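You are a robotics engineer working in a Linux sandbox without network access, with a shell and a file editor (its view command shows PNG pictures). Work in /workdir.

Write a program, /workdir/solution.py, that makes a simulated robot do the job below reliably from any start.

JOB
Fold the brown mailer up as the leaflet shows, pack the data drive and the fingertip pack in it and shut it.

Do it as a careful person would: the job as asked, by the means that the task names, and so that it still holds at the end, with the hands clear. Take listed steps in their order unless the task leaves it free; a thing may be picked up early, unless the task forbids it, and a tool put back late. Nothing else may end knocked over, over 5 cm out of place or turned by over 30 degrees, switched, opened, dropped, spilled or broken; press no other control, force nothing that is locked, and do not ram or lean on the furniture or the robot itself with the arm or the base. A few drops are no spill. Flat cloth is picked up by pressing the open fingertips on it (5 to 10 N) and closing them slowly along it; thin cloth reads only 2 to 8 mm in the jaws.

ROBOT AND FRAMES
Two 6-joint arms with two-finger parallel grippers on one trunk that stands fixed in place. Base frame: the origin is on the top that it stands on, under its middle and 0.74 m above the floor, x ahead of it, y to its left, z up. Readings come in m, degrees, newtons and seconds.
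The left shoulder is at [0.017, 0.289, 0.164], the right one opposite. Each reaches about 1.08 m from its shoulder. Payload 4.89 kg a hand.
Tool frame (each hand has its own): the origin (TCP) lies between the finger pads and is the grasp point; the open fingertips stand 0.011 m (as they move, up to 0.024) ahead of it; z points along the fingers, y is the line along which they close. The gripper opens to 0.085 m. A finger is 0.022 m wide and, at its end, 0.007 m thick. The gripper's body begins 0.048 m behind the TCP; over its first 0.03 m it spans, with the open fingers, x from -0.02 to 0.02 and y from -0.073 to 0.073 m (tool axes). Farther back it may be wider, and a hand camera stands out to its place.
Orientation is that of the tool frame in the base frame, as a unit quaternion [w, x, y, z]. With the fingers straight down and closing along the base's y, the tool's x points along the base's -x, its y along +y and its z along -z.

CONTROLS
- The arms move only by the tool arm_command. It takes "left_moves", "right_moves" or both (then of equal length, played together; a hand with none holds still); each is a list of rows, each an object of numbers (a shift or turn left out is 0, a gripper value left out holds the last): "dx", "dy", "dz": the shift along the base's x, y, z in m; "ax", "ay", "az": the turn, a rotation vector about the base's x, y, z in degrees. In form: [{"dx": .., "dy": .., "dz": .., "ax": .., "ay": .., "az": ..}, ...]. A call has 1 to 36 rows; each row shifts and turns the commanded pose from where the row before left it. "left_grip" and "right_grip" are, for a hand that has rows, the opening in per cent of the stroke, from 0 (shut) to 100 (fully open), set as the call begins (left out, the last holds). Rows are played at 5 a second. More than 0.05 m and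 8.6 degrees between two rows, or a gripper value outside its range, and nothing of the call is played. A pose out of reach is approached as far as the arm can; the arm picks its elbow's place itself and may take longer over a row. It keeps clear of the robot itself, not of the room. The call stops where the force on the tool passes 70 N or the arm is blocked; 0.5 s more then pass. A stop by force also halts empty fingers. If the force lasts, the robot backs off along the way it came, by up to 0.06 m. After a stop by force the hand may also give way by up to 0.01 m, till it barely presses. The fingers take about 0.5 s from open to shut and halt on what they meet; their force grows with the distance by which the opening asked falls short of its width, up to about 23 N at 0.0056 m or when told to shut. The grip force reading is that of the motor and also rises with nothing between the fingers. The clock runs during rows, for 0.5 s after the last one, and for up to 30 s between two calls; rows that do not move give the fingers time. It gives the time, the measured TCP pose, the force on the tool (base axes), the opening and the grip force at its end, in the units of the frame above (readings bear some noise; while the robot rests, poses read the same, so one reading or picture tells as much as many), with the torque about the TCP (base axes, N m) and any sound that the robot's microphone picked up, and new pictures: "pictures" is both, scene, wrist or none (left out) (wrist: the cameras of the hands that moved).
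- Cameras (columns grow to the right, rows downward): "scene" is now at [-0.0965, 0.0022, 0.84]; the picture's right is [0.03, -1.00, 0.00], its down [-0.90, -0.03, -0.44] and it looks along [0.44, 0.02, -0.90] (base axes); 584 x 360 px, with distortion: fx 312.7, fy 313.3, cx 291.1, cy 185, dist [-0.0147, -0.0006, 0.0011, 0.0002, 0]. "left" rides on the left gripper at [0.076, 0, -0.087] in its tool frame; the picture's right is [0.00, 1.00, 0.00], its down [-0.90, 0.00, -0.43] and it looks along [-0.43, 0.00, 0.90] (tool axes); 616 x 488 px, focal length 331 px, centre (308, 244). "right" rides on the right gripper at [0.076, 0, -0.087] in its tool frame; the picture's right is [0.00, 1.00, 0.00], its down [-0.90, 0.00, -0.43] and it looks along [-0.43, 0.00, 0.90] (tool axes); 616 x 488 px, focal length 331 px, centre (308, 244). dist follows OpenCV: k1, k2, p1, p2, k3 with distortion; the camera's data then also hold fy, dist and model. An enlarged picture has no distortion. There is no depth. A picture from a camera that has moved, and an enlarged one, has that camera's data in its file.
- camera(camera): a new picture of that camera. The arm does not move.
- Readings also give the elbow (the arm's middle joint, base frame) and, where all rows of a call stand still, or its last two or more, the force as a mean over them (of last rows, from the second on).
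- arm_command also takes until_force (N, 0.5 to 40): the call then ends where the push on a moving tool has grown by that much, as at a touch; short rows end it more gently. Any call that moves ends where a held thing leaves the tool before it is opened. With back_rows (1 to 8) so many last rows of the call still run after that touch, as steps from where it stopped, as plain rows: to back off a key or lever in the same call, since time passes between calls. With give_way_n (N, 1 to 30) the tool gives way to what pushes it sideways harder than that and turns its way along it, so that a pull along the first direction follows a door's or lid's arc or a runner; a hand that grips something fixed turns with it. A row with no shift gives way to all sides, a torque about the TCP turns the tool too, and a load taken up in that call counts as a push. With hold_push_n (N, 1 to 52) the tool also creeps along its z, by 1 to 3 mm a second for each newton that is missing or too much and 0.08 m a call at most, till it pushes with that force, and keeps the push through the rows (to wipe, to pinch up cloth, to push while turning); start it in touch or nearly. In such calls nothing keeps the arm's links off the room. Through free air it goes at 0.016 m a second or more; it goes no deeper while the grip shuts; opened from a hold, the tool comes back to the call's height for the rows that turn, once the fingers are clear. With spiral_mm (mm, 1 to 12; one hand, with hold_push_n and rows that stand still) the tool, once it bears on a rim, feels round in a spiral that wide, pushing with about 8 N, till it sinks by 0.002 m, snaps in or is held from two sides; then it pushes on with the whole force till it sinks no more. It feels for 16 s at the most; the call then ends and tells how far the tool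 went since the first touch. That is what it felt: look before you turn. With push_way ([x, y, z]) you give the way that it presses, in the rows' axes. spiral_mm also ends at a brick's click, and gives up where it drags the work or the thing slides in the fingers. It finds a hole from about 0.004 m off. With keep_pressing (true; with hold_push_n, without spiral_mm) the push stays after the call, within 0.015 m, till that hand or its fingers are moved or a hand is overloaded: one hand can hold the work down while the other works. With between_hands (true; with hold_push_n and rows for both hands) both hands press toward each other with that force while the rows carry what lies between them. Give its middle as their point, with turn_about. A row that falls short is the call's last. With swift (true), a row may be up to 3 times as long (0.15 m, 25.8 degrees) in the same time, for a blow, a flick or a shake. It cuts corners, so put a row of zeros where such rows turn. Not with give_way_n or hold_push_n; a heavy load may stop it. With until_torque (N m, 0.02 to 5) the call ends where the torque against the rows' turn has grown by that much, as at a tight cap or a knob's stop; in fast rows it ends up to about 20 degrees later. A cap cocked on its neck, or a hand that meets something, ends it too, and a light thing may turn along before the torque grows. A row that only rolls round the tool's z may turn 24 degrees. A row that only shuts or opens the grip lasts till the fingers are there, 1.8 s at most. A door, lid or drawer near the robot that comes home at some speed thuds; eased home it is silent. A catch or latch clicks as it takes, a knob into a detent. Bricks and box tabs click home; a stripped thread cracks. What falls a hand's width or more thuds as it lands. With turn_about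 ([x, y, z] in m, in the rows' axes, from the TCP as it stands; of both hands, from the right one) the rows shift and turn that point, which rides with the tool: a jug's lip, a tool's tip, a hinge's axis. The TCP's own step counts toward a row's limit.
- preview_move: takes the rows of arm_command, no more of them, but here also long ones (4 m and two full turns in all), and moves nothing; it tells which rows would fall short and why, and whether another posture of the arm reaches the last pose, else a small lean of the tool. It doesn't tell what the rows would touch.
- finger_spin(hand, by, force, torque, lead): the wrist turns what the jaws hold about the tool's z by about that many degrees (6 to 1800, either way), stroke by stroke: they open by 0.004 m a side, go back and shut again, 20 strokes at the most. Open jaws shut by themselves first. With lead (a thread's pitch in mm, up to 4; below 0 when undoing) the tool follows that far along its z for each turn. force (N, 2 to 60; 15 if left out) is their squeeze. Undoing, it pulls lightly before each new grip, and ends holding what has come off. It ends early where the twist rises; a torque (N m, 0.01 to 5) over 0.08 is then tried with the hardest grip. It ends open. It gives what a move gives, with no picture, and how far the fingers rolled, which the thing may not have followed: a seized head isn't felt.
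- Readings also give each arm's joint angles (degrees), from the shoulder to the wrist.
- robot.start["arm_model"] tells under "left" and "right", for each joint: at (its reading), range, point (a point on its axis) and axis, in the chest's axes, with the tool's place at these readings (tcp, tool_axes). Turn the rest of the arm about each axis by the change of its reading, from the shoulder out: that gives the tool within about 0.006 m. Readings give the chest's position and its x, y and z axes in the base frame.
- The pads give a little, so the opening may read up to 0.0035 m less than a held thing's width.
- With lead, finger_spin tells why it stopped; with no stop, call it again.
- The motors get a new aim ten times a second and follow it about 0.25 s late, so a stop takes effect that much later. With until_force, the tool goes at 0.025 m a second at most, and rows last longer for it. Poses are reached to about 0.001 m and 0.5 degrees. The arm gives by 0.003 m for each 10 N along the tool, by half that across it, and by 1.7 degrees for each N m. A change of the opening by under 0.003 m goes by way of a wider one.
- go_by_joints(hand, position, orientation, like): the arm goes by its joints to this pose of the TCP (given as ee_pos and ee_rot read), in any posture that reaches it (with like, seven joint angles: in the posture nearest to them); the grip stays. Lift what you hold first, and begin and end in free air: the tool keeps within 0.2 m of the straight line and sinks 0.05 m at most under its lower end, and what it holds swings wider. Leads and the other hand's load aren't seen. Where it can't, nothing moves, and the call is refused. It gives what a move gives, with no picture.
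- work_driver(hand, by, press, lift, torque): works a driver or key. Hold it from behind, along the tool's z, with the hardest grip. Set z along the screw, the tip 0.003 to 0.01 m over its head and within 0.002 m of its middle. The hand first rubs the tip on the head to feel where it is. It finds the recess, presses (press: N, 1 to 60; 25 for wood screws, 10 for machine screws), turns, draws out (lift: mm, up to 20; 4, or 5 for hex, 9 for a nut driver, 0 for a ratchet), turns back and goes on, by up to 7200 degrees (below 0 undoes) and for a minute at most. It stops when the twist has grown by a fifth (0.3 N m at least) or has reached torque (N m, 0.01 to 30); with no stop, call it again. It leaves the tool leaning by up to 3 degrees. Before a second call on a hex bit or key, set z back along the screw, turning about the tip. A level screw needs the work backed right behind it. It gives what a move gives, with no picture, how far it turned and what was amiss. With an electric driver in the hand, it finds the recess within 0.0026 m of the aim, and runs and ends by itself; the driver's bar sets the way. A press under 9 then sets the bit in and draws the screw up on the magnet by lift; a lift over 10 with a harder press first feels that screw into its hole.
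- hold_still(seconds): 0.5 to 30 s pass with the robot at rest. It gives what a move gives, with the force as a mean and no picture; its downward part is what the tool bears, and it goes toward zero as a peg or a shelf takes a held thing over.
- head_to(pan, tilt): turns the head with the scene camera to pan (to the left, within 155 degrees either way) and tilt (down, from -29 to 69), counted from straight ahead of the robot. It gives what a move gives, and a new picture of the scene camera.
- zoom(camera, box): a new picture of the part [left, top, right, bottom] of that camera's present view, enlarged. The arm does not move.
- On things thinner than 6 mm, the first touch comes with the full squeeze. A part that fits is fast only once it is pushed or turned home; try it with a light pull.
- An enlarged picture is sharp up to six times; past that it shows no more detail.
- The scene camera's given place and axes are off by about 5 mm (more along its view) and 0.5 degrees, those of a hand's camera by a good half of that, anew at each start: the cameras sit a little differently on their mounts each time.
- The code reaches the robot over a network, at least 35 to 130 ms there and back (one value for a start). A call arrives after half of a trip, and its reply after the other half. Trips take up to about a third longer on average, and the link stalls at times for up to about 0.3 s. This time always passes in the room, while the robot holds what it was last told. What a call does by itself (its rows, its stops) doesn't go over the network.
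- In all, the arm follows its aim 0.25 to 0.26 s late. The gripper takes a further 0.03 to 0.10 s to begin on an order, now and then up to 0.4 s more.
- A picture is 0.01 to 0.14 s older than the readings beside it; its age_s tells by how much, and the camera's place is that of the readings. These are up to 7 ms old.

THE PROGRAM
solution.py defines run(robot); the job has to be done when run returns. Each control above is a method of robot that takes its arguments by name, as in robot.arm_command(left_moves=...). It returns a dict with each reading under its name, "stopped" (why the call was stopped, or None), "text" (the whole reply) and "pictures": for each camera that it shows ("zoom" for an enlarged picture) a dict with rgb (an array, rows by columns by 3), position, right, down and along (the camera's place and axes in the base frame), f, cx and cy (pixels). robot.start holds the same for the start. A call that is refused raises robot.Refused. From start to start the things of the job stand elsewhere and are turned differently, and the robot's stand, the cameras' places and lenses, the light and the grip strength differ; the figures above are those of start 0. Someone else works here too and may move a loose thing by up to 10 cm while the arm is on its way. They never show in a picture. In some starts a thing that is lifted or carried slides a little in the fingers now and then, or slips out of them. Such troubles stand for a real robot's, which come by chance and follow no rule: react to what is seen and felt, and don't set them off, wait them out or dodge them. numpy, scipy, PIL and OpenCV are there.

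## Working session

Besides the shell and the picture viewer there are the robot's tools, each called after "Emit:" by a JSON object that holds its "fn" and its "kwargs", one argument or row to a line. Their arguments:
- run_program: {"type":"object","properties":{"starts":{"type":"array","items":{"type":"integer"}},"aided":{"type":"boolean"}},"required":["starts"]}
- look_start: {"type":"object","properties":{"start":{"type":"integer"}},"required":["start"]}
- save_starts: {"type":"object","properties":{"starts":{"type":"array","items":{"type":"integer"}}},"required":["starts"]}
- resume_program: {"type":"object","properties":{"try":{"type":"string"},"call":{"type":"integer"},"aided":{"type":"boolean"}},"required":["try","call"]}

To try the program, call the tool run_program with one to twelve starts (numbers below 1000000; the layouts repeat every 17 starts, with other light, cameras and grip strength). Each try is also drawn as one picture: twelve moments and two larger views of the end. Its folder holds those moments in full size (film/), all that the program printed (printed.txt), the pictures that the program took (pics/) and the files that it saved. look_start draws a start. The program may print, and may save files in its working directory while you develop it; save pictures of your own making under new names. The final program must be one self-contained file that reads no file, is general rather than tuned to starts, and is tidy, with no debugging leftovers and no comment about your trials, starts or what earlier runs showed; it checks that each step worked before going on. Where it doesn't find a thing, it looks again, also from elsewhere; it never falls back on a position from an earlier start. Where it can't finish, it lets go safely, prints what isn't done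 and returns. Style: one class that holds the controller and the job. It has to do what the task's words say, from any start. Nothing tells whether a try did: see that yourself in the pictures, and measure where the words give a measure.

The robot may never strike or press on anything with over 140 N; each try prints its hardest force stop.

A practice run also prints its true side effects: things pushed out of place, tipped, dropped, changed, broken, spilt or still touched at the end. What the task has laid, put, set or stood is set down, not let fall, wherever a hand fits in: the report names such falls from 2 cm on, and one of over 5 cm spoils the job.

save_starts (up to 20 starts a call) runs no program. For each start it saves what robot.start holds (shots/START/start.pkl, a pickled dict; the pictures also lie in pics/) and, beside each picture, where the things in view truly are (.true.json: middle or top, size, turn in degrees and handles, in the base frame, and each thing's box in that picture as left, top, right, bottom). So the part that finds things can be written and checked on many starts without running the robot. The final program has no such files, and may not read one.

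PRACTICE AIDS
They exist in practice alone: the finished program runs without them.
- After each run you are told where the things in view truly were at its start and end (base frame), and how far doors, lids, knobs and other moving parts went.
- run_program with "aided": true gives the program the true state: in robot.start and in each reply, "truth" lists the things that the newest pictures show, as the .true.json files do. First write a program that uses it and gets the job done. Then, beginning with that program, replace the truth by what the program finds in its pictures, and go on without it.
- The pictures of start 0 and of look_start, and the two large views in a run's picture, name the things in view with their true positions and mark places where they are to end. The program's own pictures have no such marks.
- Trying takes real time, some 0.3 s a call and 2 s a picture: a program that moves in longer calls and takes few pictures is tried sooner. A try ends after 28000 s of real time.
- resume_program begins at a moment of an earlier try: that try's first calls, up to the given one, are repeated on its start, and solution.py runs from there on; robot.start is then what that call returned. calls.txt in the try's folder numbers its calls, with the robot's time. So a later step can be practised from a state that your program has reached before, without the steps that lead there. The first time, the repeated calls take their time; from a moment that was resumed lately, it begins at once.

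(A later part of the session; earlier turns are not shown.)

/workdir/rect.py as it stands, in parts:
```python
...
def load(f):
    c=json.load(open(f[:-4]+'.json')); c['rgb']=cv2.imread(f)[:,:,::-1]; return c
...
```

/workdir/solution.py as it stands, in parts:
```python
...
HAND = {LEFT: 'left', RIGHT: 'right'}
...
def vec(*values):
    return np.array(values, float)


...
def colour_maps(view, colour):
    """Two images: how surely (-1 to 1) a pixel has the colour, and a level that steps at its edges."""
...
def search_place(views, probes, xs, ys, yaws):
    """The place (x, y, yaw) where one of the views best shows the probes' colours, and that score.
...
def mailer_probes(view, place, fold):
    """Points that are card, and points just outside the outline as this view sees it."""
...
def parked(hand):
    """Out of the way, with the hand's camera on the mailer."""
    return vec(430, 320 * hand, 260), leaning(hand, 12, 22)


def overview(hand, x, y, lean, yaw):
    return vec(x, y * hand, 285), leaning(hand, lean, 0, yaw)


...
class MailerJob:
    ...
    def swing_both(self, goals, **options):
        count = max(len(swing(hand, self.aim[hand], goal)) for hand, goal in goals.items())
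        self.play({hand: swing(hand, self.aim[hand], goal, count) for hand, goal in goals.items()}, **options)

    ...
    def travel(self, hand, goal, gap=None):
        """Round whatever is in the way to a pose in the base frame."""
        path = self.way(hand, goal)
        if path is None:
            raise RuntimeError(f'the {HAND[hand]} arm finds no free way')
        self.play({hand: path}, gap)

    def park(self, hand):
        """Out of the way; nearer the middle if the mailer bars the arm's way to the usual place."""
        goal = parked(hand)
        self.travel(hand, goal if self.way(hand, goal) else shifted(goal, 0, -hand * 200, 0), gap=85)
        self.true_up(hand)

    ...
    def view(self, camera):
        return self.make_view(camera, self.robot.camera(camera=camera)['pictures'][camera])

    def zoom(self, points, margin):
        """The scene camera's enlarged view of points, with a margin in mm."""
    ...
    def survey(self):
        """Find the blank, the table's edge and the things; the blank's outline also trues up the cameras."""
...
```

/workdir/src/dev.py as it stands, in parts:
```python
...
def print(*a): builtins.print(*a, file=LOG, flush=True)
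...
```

View /workdir/runs/055_start1019/film.png

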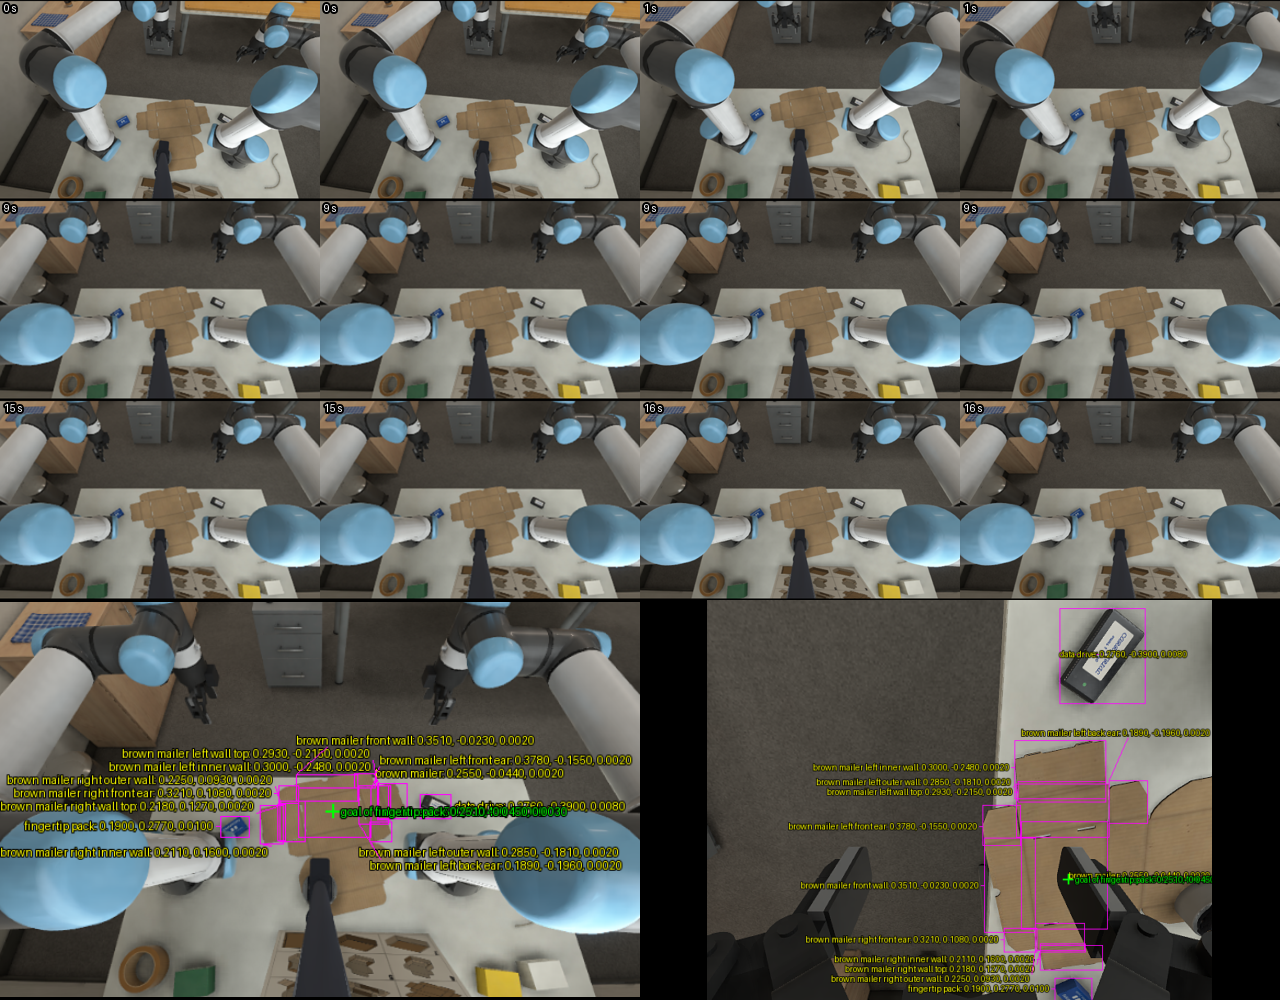

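View /workdir/runs/055_start1021/film.png

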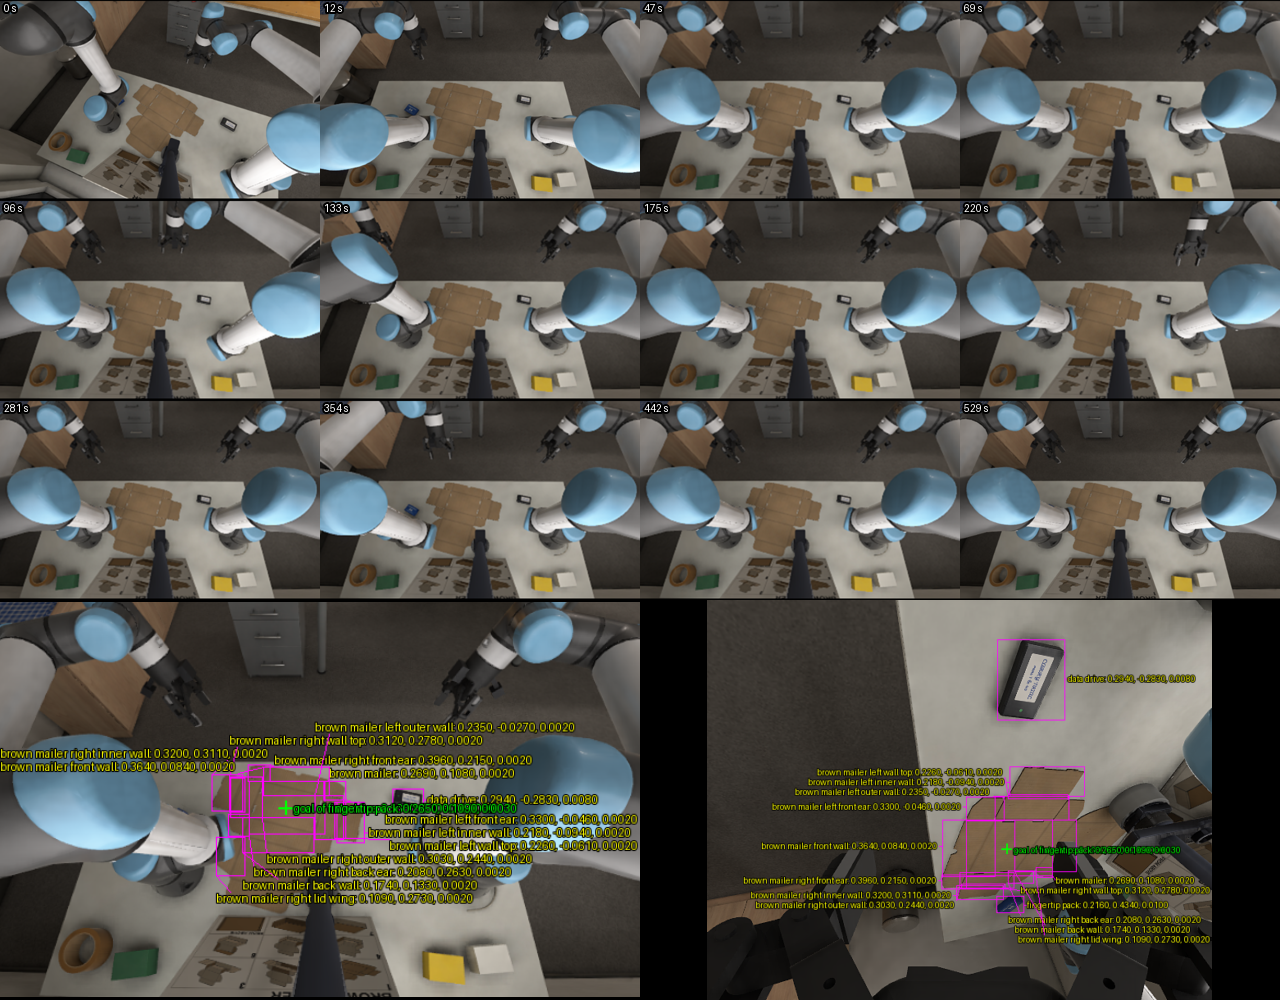

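View /workdir/runs/055_start1018/film.png

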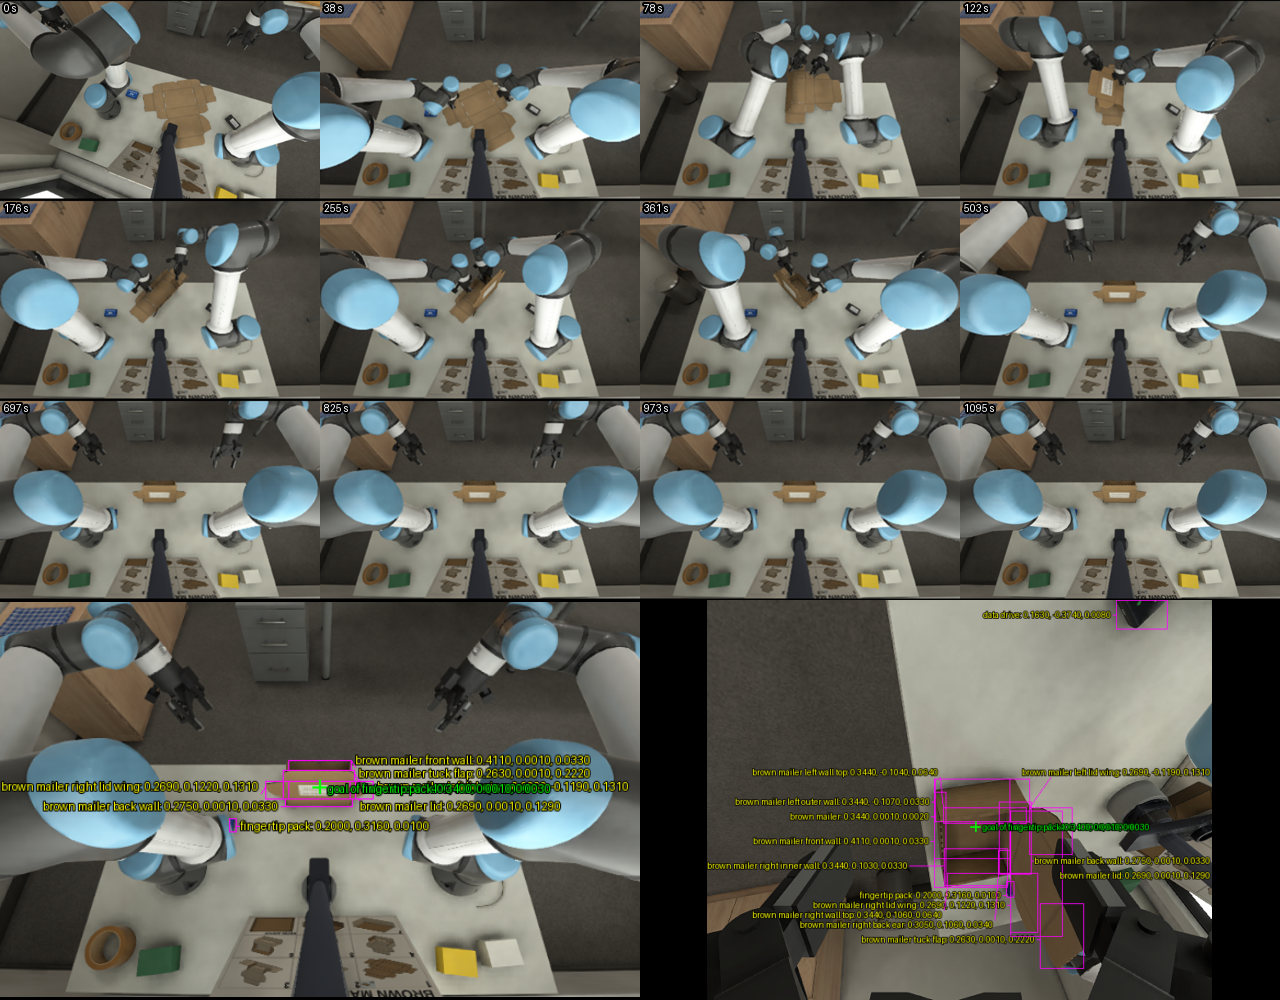

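```bash
cd /workdir; cat src/dev.py; find runs -name '*.pkl' | xargs ls -la | awk '{print $5,$9}' | sed 's#runs/##' | tr '\n' ' ' | cut -c1-6000
```

```text
# ================= dev only
import pickle, sys, time, builtins
LOG = open('log.txt', 'w')
def print(*a): builtins.print(*a, file=LOG, flush=True)
np.set_printoptions(precision=0, suppress=True, linewidth=200)
SHORT = {'front wall': ('wall', 1), 'back wall': ('wall', -1), 'lid': 'lid', 'tuck flap': 'tuck'}
for _n, _s in (('right', 1), ('left', -1)):
    SHORT.update({_n + ' front ear': ('ear', 1, _s), _n + ' back ear': ('ear', -1, _s), _n + ' outer wall': ('outer', _s),
                  _n + ' wall top': ('top', _s), _n + ' inner wall': ('inner', _s), _n + ' lid wing': ('wing', _s)})
def nm(k):
    if isinstance(k, str): return k
    if k[0] == 'wall': return 'FW' if k[1] > 0 else 'BW'
    if k[0] == 'ear': return ('f' if k[1] > 0 else 'b') + 'e' + '+-'[k[2] < 0]
    return k[0][0].upper() + '+-'[k[1] < 0]
class Spy:
    def __init__(s, robot): s.r = robot; s.start = robot.start; s.Refused = robot.Refused; s.T = {}; s.new = {}; s.n = 0; s.t = 0; s.note(robot.start)
    def note(s, r):
        tr = r.get('truth') or []
        if isinstance(tr, dict): tr = tr['things']
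        for t in tr:
            n = t['name'].replace('brown mailer ', '').replace('brown ', ''); s.T[n] = t; s.new[n] = t
        s.t = r.get('time', s.t)
    def __getattr__(s, name):
        def f(**k):
            r = getattr(s.r, name)(**k); s.n += 1; s.note(r); return r
        return f
_locate = locate_mailer
def locate_mailer(*a):
    Dev.share, _, Dev.seen = r = _locate(*a); return r
class Dev(MailerJob):
    FORCE = 16
    def __init__(s, robot): super().__init__(Spy(robot)); s.logs = []; s.views = []; s.states = {}
    def where(s):
        f = sys._getframe(2); o = []
        while f:
            if f.f_code.co_name not in ('play', 'follow', 'sweep', 'reach', 'reach_both', 'swing_both', 'swing_to', 'shift', 'withdraw', 'grip', 'wait', 'travel', '<lambda>', 'attempt', 'run', 'call', 'look', 'find_lid', 'check_place', '<module>', '<listcomp>'): o.append(f'{f.f_code.co_name}:{f.f_lineno}')
            f = f.f_back
        return o[0] if o else ''
    def say(s, *a): print(f'#{s.robot.n} {s.robot.t:.0f}s', *a)
    def call(s, control, **k):
        super().call(control, **k); r = s.reply
        std = ('time', 'left_', 'right_', 'chest', 'head pan', 'left joints allow', 'right joints allow', 'camera', 'picture', 'stops so far', 'hardest press')
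        ex = ' | '.join(l for l in r['text'].split('\n') if l and not l.startswith(std)) if control != 'head_to' else ''
        ex = ex.replace('the force on the tool changed by as much as was asked', 'touch').replace('the commanded pose', 'cmd').split('; cmd')[0]
        F = {h: s.force(h) for h in HAND}
        if control == 'arm_command' and max(np.linalg.norm(f) for f in F.values()) > s.FORCE or (ex and 'hold' not in control) or 'heard' in ex:
            s.say('f', s.where(), *[f"{HAND[h][0]}{rz(-s.place[2]).apply(F[h])} g{s.opening(h):.0f}" for h in HAND if np.linalg.norm(F[h]) > 4], ex[:150])
    def play(s, *a, **k):
        r = super().play(*a, **k)
        s.states[s.robot.n] = pickle.dumps({n: v for n, v in vars(s).items() if n in ('aim', 'gap', 'white', 'camera_error', 'edge', 'place', 'fold', 'first_side', 'items', 'packed')})
        return r
    def sweep(s, h, *a, **k):
        r = super().sweep(h, *a, **k)
        if s.where().startswith('roll_side') and 'gap' in k:
            F = lambda x: rz(-s.place[2]).apply(s.force(x)) * vec(1, h, 1); s.rolls = getattr(s, 'rolls', []) + [f"g{s.opening(h):.0f}{F(h)}"]
            jam = s.opening(h) > k['gap'] + 5 or np.linalg.norm(F(h)) > 13
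            if jam or k['gap'] == 38: s.say('roll', *s.rolls); s.rolls = []
            if jam:
                keep = s.reply; s.robot.new = {}
                for c in ('left', 'right'): s.robot.camera(camera=c)
                s.zoom(to_base(s.place, (vec(0, h * 90, 50), DOWN))[0][None], 90)
                s.say('JAM', F(-h), s.true_place() - s.place, *[f"{nm(SHORT[n])}{t['now']:.0f}" for n, t in s.robot.new.items() if n in SHORT]); s.reply = keep
        return r
    def make_view(s, camera, picture):
        v = super().make_view(camera, picture); s.views.append(v); return v
    def true_place(s):
        t = s.robot.T.get('mailer')
        return vec(t['centre'][0] * 1000, t['centre'][1] * 1000, t['yaw'] - 90) if t else np.full(3, np.nan)
    def follow(s, *a, **k):
        r = super().follow(*a, **k); w = s.where()
        if w.split(':')[0] in ('push_on', 'shut_lid', 'tuck_in'):
            s.robot.new = {}; s.robot.camera(camera='scene'); T = {SHORT[n]: t['now'] for n, t in s.robot.new.items() if n in SHORT}
            s.say('P', w, 'off', s.true_place() - s.place, *[f'{nm(k)}{T[k]:.0f}' for k in ('lid', 'tuck', ('wall', 1), ('wall', -1), ('wing', 1), ('wing', -1)) if k in T], *[rz(-s.place[2]).apply(s.force(h)) for h in HAND])
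        return r
    def look_inside(s, name):
        s.views = []; r = super().look_inside(name); t = s.robot.T.get(name)
        s.say('inside', name[:4], s.packed.get(name), t and (np.array(t['centre']) * 1000, t['yaw'], t['tilt'])); s.keep('inside', name=name, place=s.place); return r
    def keep(s, kind, **k):
        s.logs.append(dict(kind=kind, call=s.robot.n, truth=dict(s.robot.new), views=[{n: (cv2.imencode('.jpg', np.clip(x * 180, 0, 255).astype(np.uint8), [cv2.IMWRITE_JPEG_QUALITY, 95, cv2.IMWRITE_JPEG_SAMPLING_FACTOR, 0x111111])[1] if n == 'rgb' else cv2.imencode('.png', x.astype(np.uint8))[1] if n == 'clear' else x) for n, x in v.items() if n not in ('brown', 'blue', 'dark', 'bright')} for v in s.views[-3:]], **k))
    def look(s, hands=(), doubts=(), **k):
        s.robot.new = {}; s.views = []; before = s.place, dict(s.fold)
        try: return super().look(hands, doubts, **k)
        finally:
            e = s.place - s.true_place(); e[2] = wrap(e[2]); T = {SHORT[n]: t['now'] for n, t in s.robot.new.items() if n in SHORT}
            s.last = getattr(s, 'last', {})
            o = ' '.join(f"{nm(k)}{a:.0f}" + (f"/{s.seen[k]:.0f}" if k in s.seen and abs(s.seen[k] - a) > 6 else '') for k, a in T.items() if abs(a - s.last.get(k, 0)) > 2.5 or (k in s.seen and abs(s.seen[k] - a) > 12))
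            s.last.update(T)
            s.say('L', s.where(), s.place, 'moved', s.place - before[0], 'err', e, f'q{s.share:.2f}', o, *[f'{nm(k)}->{v:.0f}' for k, v in s.fold.items() if abs(v - before[1].get(k, 0)) > 9])
            s.keep('look', before=before, after=(s.place, dict(s.fold), dict(s.seen)), doubts=doubts, where=s.where())
    def spot_item(s, name, views, near=None, least=0.7):
        r = super().spot_item(name, views, near, least); t = s.robot.T.get(name)
        tp = vec(t['centre'][0] * 1000, t['centre'][1] * 1000, t['yaw']) if t else np.full(3, np.nan)
        e = s.items.get(name, np.zeros(3)) - tp; e[2] = wrap(e[2], 180)
        s.say('I', s.where(), name[:4], r, 'true', tp, 'err', e, 'tilt', t and t['tilt'], 'z', t and t['centre'][2]); s.views = list(views); s.keep('item', name=name, near=near, where=s.where()); s.views = []
        return r
    def survey(s):
        super().survey(); s.say('survey', s.place, 'err', np.round(s.place - s.true_place(), 1).tolist(), 'edge', s.edge)
    def overfold_back_wall(s, hand):
        s.say('grip', s.reply[HAND[-hand] + '_grip_force']); super().overfold_back_wall(hand)
    def squeeze_side(s, side):
        n = s.robot.n; super().squeeze_side(side); s.say('squeeze calls', s.robot.n - n)
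    def plan_turn(s):
        r = super().plan_turn(); s.say('turn', r[0], r[1][-1], len(r[1]), r[2]); return r
    def transfer(s, name, plan):
        s.say('transfer', name[:4], plan['hand'], plan['grasp'], plan['flip'], plan['goal']); super().transfer(name, plan)
    def save(s):
        pickle.dump(s.logs, open('looks.pkl', 'wb')); pickle.dump((s.states, {n: v for n, v in (s.scene or {}).items() if n in ('camera', 'position', 'axes', 'focal', 'centre', 'dist')}), open('states.pkl', 'wb'))
    def restore(s, state, scene):
        vars(s).update(pickle.loads(state)); s.packed = s.packed or {}; vars(s).pop('seen', None); s.scene = dict(scene, rgb=np.zeros((360, 584, 3)))
def run(robot):
    job = Dev(robot); t = time.process_time()
    try: job.run()
    finally:
        job.say('end cpu', round(time.process_time() - t)); job.save()
1888367 024_start11/g.pkl 7333927 034_start17/survey.pkl 7333947 034_start18/survey.pkl 7333154 034_start19/survey.pkl 7329389 034_start20/survey.pkl 7333072 034_start21/survey.pkl 7331686 034_start22/survey.pkl 7331996 034_start23/survey.pkl 7332616 034_start24/survey.pkl 7331776 034_start25/survey.pkl 7333096 035_start26/survey.pkl 7331296 035_start27/survey.pkl 7329881 035_start28/survey.pkl 7333868 035_start29/survey.pkl 7331776 035_start30/survey.pkl 7332164 035_start31/survey.pkl 7333564 035_start32/survey.pkl 7331770 035_start33/survey.pkl 260913 036_start0/states.pkl 29214 036_start11/states.pkl 2208124 037_start11/prev.pkl 393958 038_start0/states.pkl 176814 038_start11/states.pkl 398574 038_start5/states.pkl 61083 039_start5/states.pkl 387949 040_start11/states.pkl 289857 040_start5/states.pkl 7226845 041_start11/looks.pkl 349121 041_start11/states.pkl 7378849 041_start12/looks.pkl 367162 041_start12/states.pkl 9156216 041_start4/looks.pkl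 406445 041_start4/states.pkl 5933761 041_start9/looks.pkl 338673 041_start9/states.pkl 4465258 042_start34/looks.pkl 282866 042_start34/states.pkl 5374547 042_start35/looks.pkl 311449 042_start35/states.pkl 5996261 042_start36/looks.pkl 334801 042_start36/states.pkl 4555141 042_start37/looks.pkl 282932 042_start37/states.pkl 5648276 043_start40/looks.pkl 319275 043_start40/states.pkl 6013491 043_start41/looks.pkl 318338 043_start41/states.pkl 5293180 043_start42/looks.pkl 306479 043_start42/states.pkl 5656311 043_start44/looks.pkl 301533 043_start44/states.pkl 4676041 043_start47/looks.pkl 282932 043_start47/states.pkl 4634272 043_start48/looks.pkl 284106 043_start48/states.pkl 5563589 043_start49/looks.pkl 323334 043_start49/states.pkl 5362983 043_start53/looks.pkl 300631 043_start53/states.pkl 6127689 044_start50/looks.pkl 326017 044_start50/states.pkl 5217172 044_start51/looks.pkl 301020 044_start51/states.pkl 6132161 044_start52/looks.pkl 320429 044_start52/states.pkl 5877769 044_start55/looks.pkl 306062 044_start55/states.pkl 5008387 044_start56/looks.pkl 284111 044_start56/states.pkl 5699848 044_start60/looks.pkl 321396 044_start60/states.pkl 6489464 044_start62/looks.pkl 301539 044_start62/states.pkl 7096128 044_start63/looks.pkl 346201 044_start63/states.pkl 5661104 045_start103/looks.pkl 315915 045_start103/states.pkl 6096354 045_start106/looks.pkl 315484 045_start106/states.pkl 6574963 045_start109/looks.pkl 324068 045_start109/states.pkl 5358306 045_start110/looks.pkl 519209 045_start110/states.pkl 5703385 045_start111/looks.pkl 319653 045_start111/states.pkl 5211529 045_start112/looks.pkl 309722 045_start112/states.pkl 6086548 045_start113/looks.pkl 312199 045_start113/states.pkl 7202127 045_start114/looks.pkl 350701 045_start114/states.pkl 3045503 046_start103/looks.pkl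 198946 046_start103/states.pkl 5109258 046_start110/looks.pkl 296934 046_start110/states.pkl 3104358 047_start103/looks.pkl 229216 047_start103/states.pkl 3255348 047_start110/looks.pkl 226597 047_start110/states.pkl 5038255 048_start119/looks.pkl 295311 048_start119/states.pkl 5499026 048_start121/looks.pkl 313171 048_start121/states.pkl 5685086 048_start122/looks.pkl 295328 048_start122/states.pkl 4957210 048_start124/looks.pkl 296706 048_start124/states.pkl 5385126 048_start125/looks.pkl 295481 048_start125/states.pkl 5282782 048_start132/looks.pkl 294089 048_start132/states.pkl 5578337 048_start133/looks.pkl 295310 048_start133/states.pkl 8136576 048_start134/looks.pkl 398615 048_start134/states.pkl 7642638 049_start113/looks.pkl 383605 049_start113/states.pkl 7492081 049_start122/looks.pkl 376769 049_start122/states.pkl 7038982 049_start125/looks.pkl 361233 049_start125/states.pkl 6969284 049_start132/looks.pkl 375508 049_start132/states.pkl 8068320 049_start134/looks.pkl 448815 049_start134/states.pkl 6425116 049_start51/looks.pkl 410381 049_start51/states.pkl 7690852 050_start140/looks.pkl 359695 050_start140/states.pkl 5533016 050_start141/looks.pkl 398200 050_start141/states.pkl 4698078 050_start142/looks.pkl 294409 050_start142/states.pkl 7727394 050_start143/looks.pkl 389166 050_start143/states.pkl 5611151 050_start144/looks.pkl 319251 050_start144/states.pkl 5902018 050_start145/looks.pkl 318012 050_start145/states.pkl 5704815 050_start146/looks.pkl 315497 050_start146/states.pkl 5145383 050_start147/looks.pkl 318010 050_start147/states.pkl 6662497 050_start148/looks.pkl 341608 050_start148/states.pkl 6219109 050_start149/looks.pkl 337996 050_start149/states.pkl 1604851 051_start141/looks.pkl 113389 051_start141/states.pkl 1527841 051_start142/looks.pkl 112768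 051_start142/states.pkl 1905890 052_start110/looks.pkl 72093 052_start110/states.pkl 1141108 052_start141/looks.pkl 48477 052_start141/states.pkl 1086895 052_start142/looks.pkl 48369 052_start142/states.pkl 6231225 053_start110/looks.pkl 321857 053_start110/states.pkl 5094111 053_start141/looks.pkl 298233 053_start141/states.pkl 6570416 053_start143/looks.pkl 331156 053_start143/states.pkl 4982169 053_start150/looks.pkl 296894 053_start150/states.pkl 6205310 053_start151/looks.pkl 334608 053_start151/states.pkl 5017036 053_start152/looks.pkl 298136 053_start152/states.pkl 5134770 053_start153/looks.pkl 296895 053_start153/states.pkl 7292222 053_start154/looks.pkl 362664 053_start154/states.pkl 
```

```bash
cd /workdir
cat > tmp/collect.py <<'EOF'

import pickle
class Collect(MailerJob):
    def __init__(s, robot): super().__init__(robot); s.raw = []; s.tag = 'survey'
    def make_view(s, camera, picture):
        p = {k: v for k, v in picture.items() if k != 'rgb'}; p['png'] = cv2.imencode('.png', picture['rgb'])[1]
        s.raw.append(dict(tag=s.tag, camera=camera, picture=p, aim=dict(s.aim), gap=dict(s.gap)))
        return super().make_view(camera, picture)
    def find_item(s, name): print('missed', name)
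def run(robot):
    j = Collect(robot)
    try:
        try: j.survey()
        except RuntimeError as e:
            print(e); j.edge = 388; j.swing_both({h: parked(h) for h in HAND})
        print(j.place.round(), j.edge, {k: v.round() for k, v in j.items.items()})
        if VANT:
          for hand in HAND:
            for v in [(400, 200, 22, 0), (440, 520, 20, 0), (420, 400, 20, 110), (440, 60, 5, 0), (360, 330, 35, 0)]:
                j.tag = hand, v; j.travel(hand, overview(hand, *v), gap=85)
                j.view(HAND[hand]); j.zoom(np.array([(x, hand * y, 0.) for x in (-40, j.edge) for y in (-50, 600)]), 0)
            j.park(hand)
    finally: pickle.dump(j.raw, open('raw.pkl', 'wb'))
EOF
cat src/[1-6]*.py tmp/collect.py > solution.py; echo "VANT = True" >> solution.py
```

```text
(no output)
```

Emit:
{"fn": "run_program", "kwargs": {
  "starts": [1019,1021,1018],
  "aided": true
}}

```text
start 1019: the program ran to its end; ended at 65 s after 42 calls; force stops 0; side effects: none; picture: runs/056_start1019/film.png
truly, at the start (base frame, m): brown mailer middle [0.255, -0.044, 0.002], turned 102.0 degrees; data drive middle [0.276, -0.39, 0.008], turned 60.0 degrees; brown mailer inside top [0.251, -0.045, 0.003], turned 102.0 degrees; fingertip pack middle [0.19, 0.277, 0.01], turned -52.0 degrees; brown mailer front wall middle [0.351, -0.023, 0.002], turned to 0.0 degrees (shut 90.0, open 0.0); brown mailer right front ear middle [0.321, 0.108, 0.002], turned to -0.0 degrees (shut 90.0, open 0.0); brown mailer left inner wall middle [0.3, -0.248, 0.002], turned to 0.0 degrees (shut 90.0, open 0.0); brown mailer left front ear middle [0.378, -0.155, 0.002], turned to -0.0 degrees (shut 90.0, open 0.0); brown mailer left wall top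 middle [0.293, -0.215, 0.002], turned to 0.0 degrees (shut 90.0, open 0.0)
truly, at the end (base frame, m): brown mailer middle [0.255, -0.044, 0.002], turned 102.0 degrees; data drive middle [0.276, -0.39, 0.008], turned 60.0 degrees; brown mailer inside top [0.251, -0.045, 0.003], turned 102.0 degrees; fingertip pack middle [0.19, 0.277, 0.01], turned -52.0 degrees; brown mailer left inner wall middle [0.3, -0.248, 0.002], turned to 0.0 degrees (shut 90.0, open 0.0); brown mailer left front ear middle [0.378, -0.155, 0.002], turned to -0.0 degrees (shut 90.0, open 0.0); brown mailer left wall top middle [0.293, -0.215, 0.002], turned to 0.0 degrees (shut 90.0, open 0.0); brown mailer left outer wall middle [0.285, -0.181, 0.002], turned to 0.0 degrees (shut 90.0, open 0.0); brown mailer right front ear middle [0.321, 0.108, 0.002], turned to -0.0 degrees (shut 90.0, open 0.0); brown mailer left back ear middle [0.189, -0.196, 0.002], turned to 0.0 degrees (shut 90.0, open 0.0); brown mailer right inner wall middle [0.211, 0.16, 0.002], turned to 0.0 degrees (shut 90.0, open 0.0); brown mailer right wall top middle [0.218, 0.127, 0.002], turned to 0.0 degrees (shut 90.0, open 0.0); brown mailer right outer wall middle [0.225, 0.093, 0.002], turned to 0.0 degrees (shut 90.0, open 0.0); brown mailer front wall middle [0.351, -0.023, 0.002], turned to 0.0 degrees (shut 90.0, open 0.0); brown mailer left lid wing middle [0.089, -0.203, 0.002], turned to 0.0 degrees (shut 90.0, open 0.0)
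truly, parts that move: brown mailer front wall turns from 90 (shut) to 0 (open) degrees: 0 at the start, 0 to 0 on the way, 0 at the end; brown mailer right front ear turns from 90 (shut) to 0 (open) degrees: -0 at the start, -0 to -0 on the way, -0 at the end; brown mailer left inner wall turns from 90 (shut) to 0 (open) degrees: 0 at the start, 0 to 0 on the way, 0 at the end; brown mailer left front ear turns from 90 (shut) to 0 (open) degrees: -0 at the start, -0 to -0 on the way, -0 at the end; brown mailer left wall top turns from 90 (shut) to 0 (open) degrees: 0 at the start, 0 to 0 on the way, 0 at the end; brown mailer left outer wall turns from 90 (shut) to 0 (open) degrees: 0 at the start, 0 to 0 on the way, 0 at the end; brown mailer right wall top turns from 90 (shut) to 0 (open) degrees: 0 at the start, 0 to 0 on the way, 0 at the end; brown mailer right outer wall turns from 90 (shut) to 0 (open) degrees: 0 at the start, 0 to 0 on the way, 0 at the end
the flat blank is not seen
[280.   0.   0.] 388 {}

start 1021: the program ran to its end; ended at 74 s after 42 calls; force stops 0; side effects: none; picture: runs/056_start1021/film.png
truly, at the start (base frame, m): brown mailer middle [0.269, 0.108, 0.002], turned 76.0 degrees; data drive middle [0.294, -0.283, 0.008], turned 77.0 degrees; brown mailer inside top [0.265, 0.109, 0.003], turned 76.0 degrees; fingertip pack middle [0.216, 0.434, 0.01], turned -118.0 degrees; brown mailer front wall middle [0.364, 0.084, 0.002], turned to 0.0 degrees (shut 90.0, open 0.0); brown mailer left front ear middle [0.33, -0.046, 0.002], turned to -0.0 degrees (shut 90.0, open 0.0); brown mailer right front ear middle [0.396, 0.215, 0.002], turned to -0.0 degrees (shut 90.0, open 0.0); brown mailer left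 outer wall middle [0.235, -0.027, 0.002], turned to 0.0 degrees (shut 90.0, open 0.0); brown mailer left wall top middle [0.226, -0.061, 0.002], turned to 0.0 degrees (shut 90.0, open 0.0); brown mailer left inner wall middle [0.218, -0.094, 0.002], turned to 0.0 degrees (shut 90.0, open 0.0); brown mailer right outer wall middle [0.303, 0.244, 0.002], turned to 0.0 degrees (shut 90.0, open 0.0); brown mailer right wall top middle [0.312, 0.278, 0.002], turned to 0.0 degrees (shut 90.0, open 0.0); brown mailer back wall middle [0.174, 0.133, 0.002], turned to -0.0 degrees (shut 90.0, open 0.0); brown mailer right inner wall middle [0.32, 0.311, 0.002], turned to 0.0 degrees (shut 90.0, open 0.0); brown mailer left back ear middle [0.142, 0.002, 0.002], turned to 0.0 degrees (shut 90.0, open 0.0); brown mailer right back ear middle [0.208, 0.263, 0.002], turned to 0.0 degrees (shut 90.0, open 0.0)
truly, at the end (base frame, m): brown mailer middle [0.269, 0.108, 0.002], turned 76.0 degrees; data drive middle [0.294, -0.283, 0.008], turned 77.0 degrees; brown mailer inside top [0.265, 0.109, 0.003], turned 76.0 degrees; fingertip pack middle [0.216, 0.434, 0.01], turned -118.0 degrees; brown mailer right front ear middle [0.396, 0.215, 0.002], turned to -0.0 degrees (shut 90.0, open 0.0); brown mailer right inner wall middle [0.32, 0.311, 0.002], turned to 0.0 degrees (shut 90.0, open 0.0); brown mailer right wall top middle [0.312, 0.278, 0.002], turned to 0.0 degrees (shut 90.0, open 0.0); brown mailer right outer wall middle [0.303, 0.244, 0.002], turned to 0.0 degrees (shut 90.0, open 0.0); brown mailer right back ear middle [0.208, 0.263, 0.002], turned to 0.0 degrees (shut 90.0, open 0.0); brown mailer front wall middle [0.364, 0.084, 0.002], turned to 0.0 degrees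 (shut 90.0, open 0.0); brown mailer left front ear middle [0.33, -0.046, 0.002], turned to -0.0 degrees (shut 90.0, open 0.0); brown mailer left inner wall middle [0.218, -0.094, 0.002], turned to 0.0 degrees (shut 90.0, open 0.0); brown mailer back wall middle [0.174, 0.133, 0.002], turned to -0.0 degrees (shut 90.0, open 0.0); brown mailer right lid wing middle [0.109, 0.273, 0.002], turned to 0.0 degrees (shut 90.0, open 0.0); brown mailer left wall top middle [0.226, -0.061, 0.002], turned to 0.0 degrees (shut 90.0, open 0.0); brown mailer left outer wall middle [0.235, -0.027, 0.002], turned to 0.0 degrees (shut 90.0, open 0.0)
truly, parts that move: brown mailer front wall turns from 90 (shut) to 0 (open) degrees: 0 at the start, 0 to 0 on the way, 0 at the end; brown mailer left front ear turns from 90 (shut) to 0 (open) degrees: -0 at the start, -0 to -0 on the way, -0 at the end; brown mailer right front ear turns from 90 (shut) to 0 (open) degrees: -0 at the start, -0 to -0 on the way, -0 at the end; brown mailer left outer wall turns from 90 (shut) to 0 (open) degrees: 0 at the start, 0 to 0 on the way, 0 at the end; brown mailer left wall top turns from 90 (shut) to 0 (open) degrees: 0 at the start, 0 to 0 on the way, 0 at the end; brown mailer left inner wall turns from 90 (shut) to 0 (open) degrees: 0 at the start, 0 to 0 on the way, 0 at the end; brown mailer right outer wall turns from 90 (shut) to 0 (open) degrees: 0 at the start, 0 to 0 on the way, 0 at the end; brown mailer right wall top turns from 90 (shut) to 0 (open) degrees: 0 at the start, 0 to 0 on the way, 0 at the end
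[269. 109. -14.] 439.0 {'data drive': array([ 294., -283.,   77.]), 'fingertip pack': array([216., 435.,  62.])}

start 1018: the program ran to its end; ended at 75 s after 42 calls; force stops 0; side effects: none; picture: runs/056_start1018/film.png
truly, at the start (base frame, m): brown mailer middle [0.281, 0.009, 0.002], turned 118.0 degrees; data drive middle [0.227, -0.351, 0.008], turned 53.0 degrees; brown mailer inside top [0.277, 0.007, 0.003], turned 118.0 degrees; fingertip pack middle [0.2, 0.316, 0.01], turned -92.0 degrees; brown mailer left inner wall middle [0.378, -0.176, 0.002], turned to 0.0 degrees (shut 90.0, open 0.0); brown mailer left front ear middle [0.429, -0.065, 0.002], turned to -0.0 degrees (shut 90.0, open 0.0); brown mailer left wall top middle [0.362, -0.146, 0.002], turned to 0.0 degrees (shut 90.0, open 0.0); brown mailer left outer wall middle [0.346, -0.115, 0.002], turned to 0.0 degrees (shut 90.0, open 0.0); brown mailer left back ear middle [0.258, -0.155, 0.002], turned to 0.0 degrees (shut 90.0, open 0.0); brown mailer front wall middle [0.367, 0.055, 0.002], turned to 0.0 degrees (shut 90.0, open 0.0)
truly, at the end (base frame, m): brown mailer middle [0.281, 0.009, 0.002], turned 118.0 degrees; data drive middle [0.227, -0.351, 0.008], turned 53.0 degrees; brown mailer inside top [0.277, 0.007, 0.003], turned 118.0 degrees; fingertip pack middle [0.2, 0.316, 0.01], turned -92.0 degrees; brown mailer left inner wall middle [0.378, -0.176, 0.002], turned to 0.0 degrees (shut 90.0, open 0.0); brown mailer left wall top middle [0.362, -0.146, 0.002], turned to 0.0 degrees (shut 90.0, open 0.0); brown mailer right front ear middle [0.303, 0.174, 0.002], turned to -0.0 degrees (shut 90.0, open 0.0); brown mailer left outer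 wall middle [0.346, -0.115, 0.002], turned to 0.0 degrees (shut 90.0, open 0.0); brown mailer left back ear middle [0.258, -0.155, 0.002], turned to 0.0 degrees (shut 90.0, open 0.0); brown mailer left front ear middle [0.429, -0.065, 0.002], turned to -0.0 degrees (shut 90.0, open 0.0); brown mailer front wall middle [0.367, 0.055, 0.002], turned to 0.0 degrees (shut 90.0, open 0.0); brown mailer right inner wall middle [0.183, 0.194, 0.002], turned to 0.0 degrees (shut 90.0, open 0.0); brown mailer right wall top middle [0.199, 0.164, 0.002], turned to 0.0 degrees (shut 90.0, open 0.0); brown mailer right outer wall middle [0.215, 0.133, 0.002], turned to 0.0 degrees (shut 90.0, open 0.0); brown mailer left lid wing middle [0.163, -0.189, 0.002], turned to 0.0 degrees (shut 90.0, open 0.0)
truly, parts that move: brown mailer left inner wall turns from 90 (shut) to 0 (open) degrees: 0 at the start, 0 to 0 on the way, 0 at the end; brown mailer left front ear turns from 90 (shut) to 0 (open) degrees: -0 at the start, -0 to -0 on the way, -0 at the end; brown mailer left wall top turns from 90 (shut) to 0 (open) degrees: 0 at the start, 0 to 0 on the way, 0 at the end; brown mailer left outer wall turns from 90 (shut) to 0 (open) degrees: 0 at the start, 0 to 0 on the way, 0 at the end; brown mailer left back ear turns from 90 (shut) to 0 (open) degrees: 0 at the start, 0 to 0 on the way, 0 at the end; brown mailer front wall turns from 90 (shut) to 0 (open) degrees: 0 at the start, 0 to 0 on the way, 0 at the end; brown mailer right front ear turns from 90 (shut) to 0 (open) degrees: -0 at the start, -0 to -0 on the way, -0 at the end; brown mailer right outer wall turns from 90 (shut) to 0 (open) degrees: 0 at the start, 0 to 0 on the way, 0 at the end
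[279.   9.  28.] 437.0 {'data drive': array([ 226., -352.,   53.]), 'fingertip pack': array([199., 317., -92.])}
```

```bash
cd /workdir; cp tmp/final_055.py solution.py; cat > tmp/rv.py <<'EOF'
"""offline views from raw.pkl"""
import glob,sys,os,pickle,time,json
for f in sorted(glob.glob('src/[1-4]*.py')): exec(compile(open(f).read(),f,'exec'))
exec(compile(open('src/50_control.py').read()+open('src/60_job.py').read(),'job','exec'))
np.set_printoptions(precision=2,suppress=True,linewidth=200)
L=[((298,-397,86),(193,295,-58)),((294,-283,77),(216,434,-118)),((295,-452,24),(318,262,113)),((236,-417,20),(130,278,111)),((60,-160,110),(237,571,-157)),((226,-377,58),(207,379,145)),((245,-449,-172),(162,283,-114)),((82,-269,-84),(288,357,-80)),((203,-366,-79),(166,289,148)),((257,-428,-24),(127,248,-178)),((251,-317,-144),(199,273,-169)),((241,-348,160),(40,245,109)),((153,-307,-16),(187,296,29)),((196,-360,-24),(233,412,-20)),((272,-331,65),(284,338,-145)),((227,-351,53),(200,316,-92)),((276,-390,60),(190,277,-52))]
EE=[438,438,438,338,438,388,388,388,388,438,388,338,438,388,388,438,388]
def trueplace(i):
    t=[t for t in json.load(open(f'shots/{i%17}/pics/000_scene.true.json'))['things'] if t['name']=='brown mailer'][0]
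    return vec(t['centre'][0]*1000,t['centre'][1]*1000,t['yaw']-90)
class Off(MailerJob):
    def __init__(s,start):
        s.raw=pickle.load(open(sorted(glob.glob(f'runs/*_start{start}/raw.pkl'))[-1],'rb')); s.n=start
        s.white={}; s.camera_error={c:np.zeros(6) for c in ('scene','left','right')}; s.items={}; s.packed={}; s.place=vec(280,0,0); s.edge=EE[start%17]; s.fold={}
    def get(s,i):
        r=s.raw[i]; s.aim,s.gap=r['aim'],r['gap']; p=dict(r['picture'],rgb=cv2.imdecode(r['picture']['png'],1))
        return s.make_view(r['camera'],p)
def img(v,gain=200): return np.clip(v['rgb'][...,::-1]*gain,0,255).astype(np.uint8).copy()
def mp(v,c): return cv2.cvtColor(((colour_maps(v,c)[0]+1)*127).astype(np.uint8),cv2.COLOR_GRAY2BGR)
def grid(ims,cols,w=400,h=300,out='tmp/a.png'):
    ims=[cv2.resize(i,(w,h),interpolation=cv2.INTER_AREA) for i in ims]
    while len(ims)%cols: ims.append(ims[0]*0)
    cv2.imwrite(out,np.vstack([np.hstack(ims[r:r+cols]) for r in range(0,len(ims),cols)]))
EOF
cat > tmp/u1.py <<'EOF'
exec(open('tmp/rv.py').read())
j=Off(1019); V=[j.get(i) for i in range(6)]; print(j.white)
views=V[:4]+V[5:]
found,sc = search_place(views[-1:], mailer_probes(views[-1], j.place, {}), np.arange(60, 450, 10),np.arange(-320, 321, 10), np.arange(-180, 180, 4))
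print(found,sc,trueplace(1019))
grid([img(v) for v in V[:3]]+[mp(v,'brown') for v in V[:3]]+[img(v) for v in V[3:]]+[mp(v,'brown') for v in V[3:]],3,460,300)
EOF
python tmp/u1.py
```

```text
{'left': array([198., 183., 166.], dtype=float32), 'right': array([174., 173., 160.], dtype=float32), 'scene': array([157., 165., 158.], dtype=float32)}
[ 150. -120. -116.] 0.23426932 [255. -44.  12.]
```

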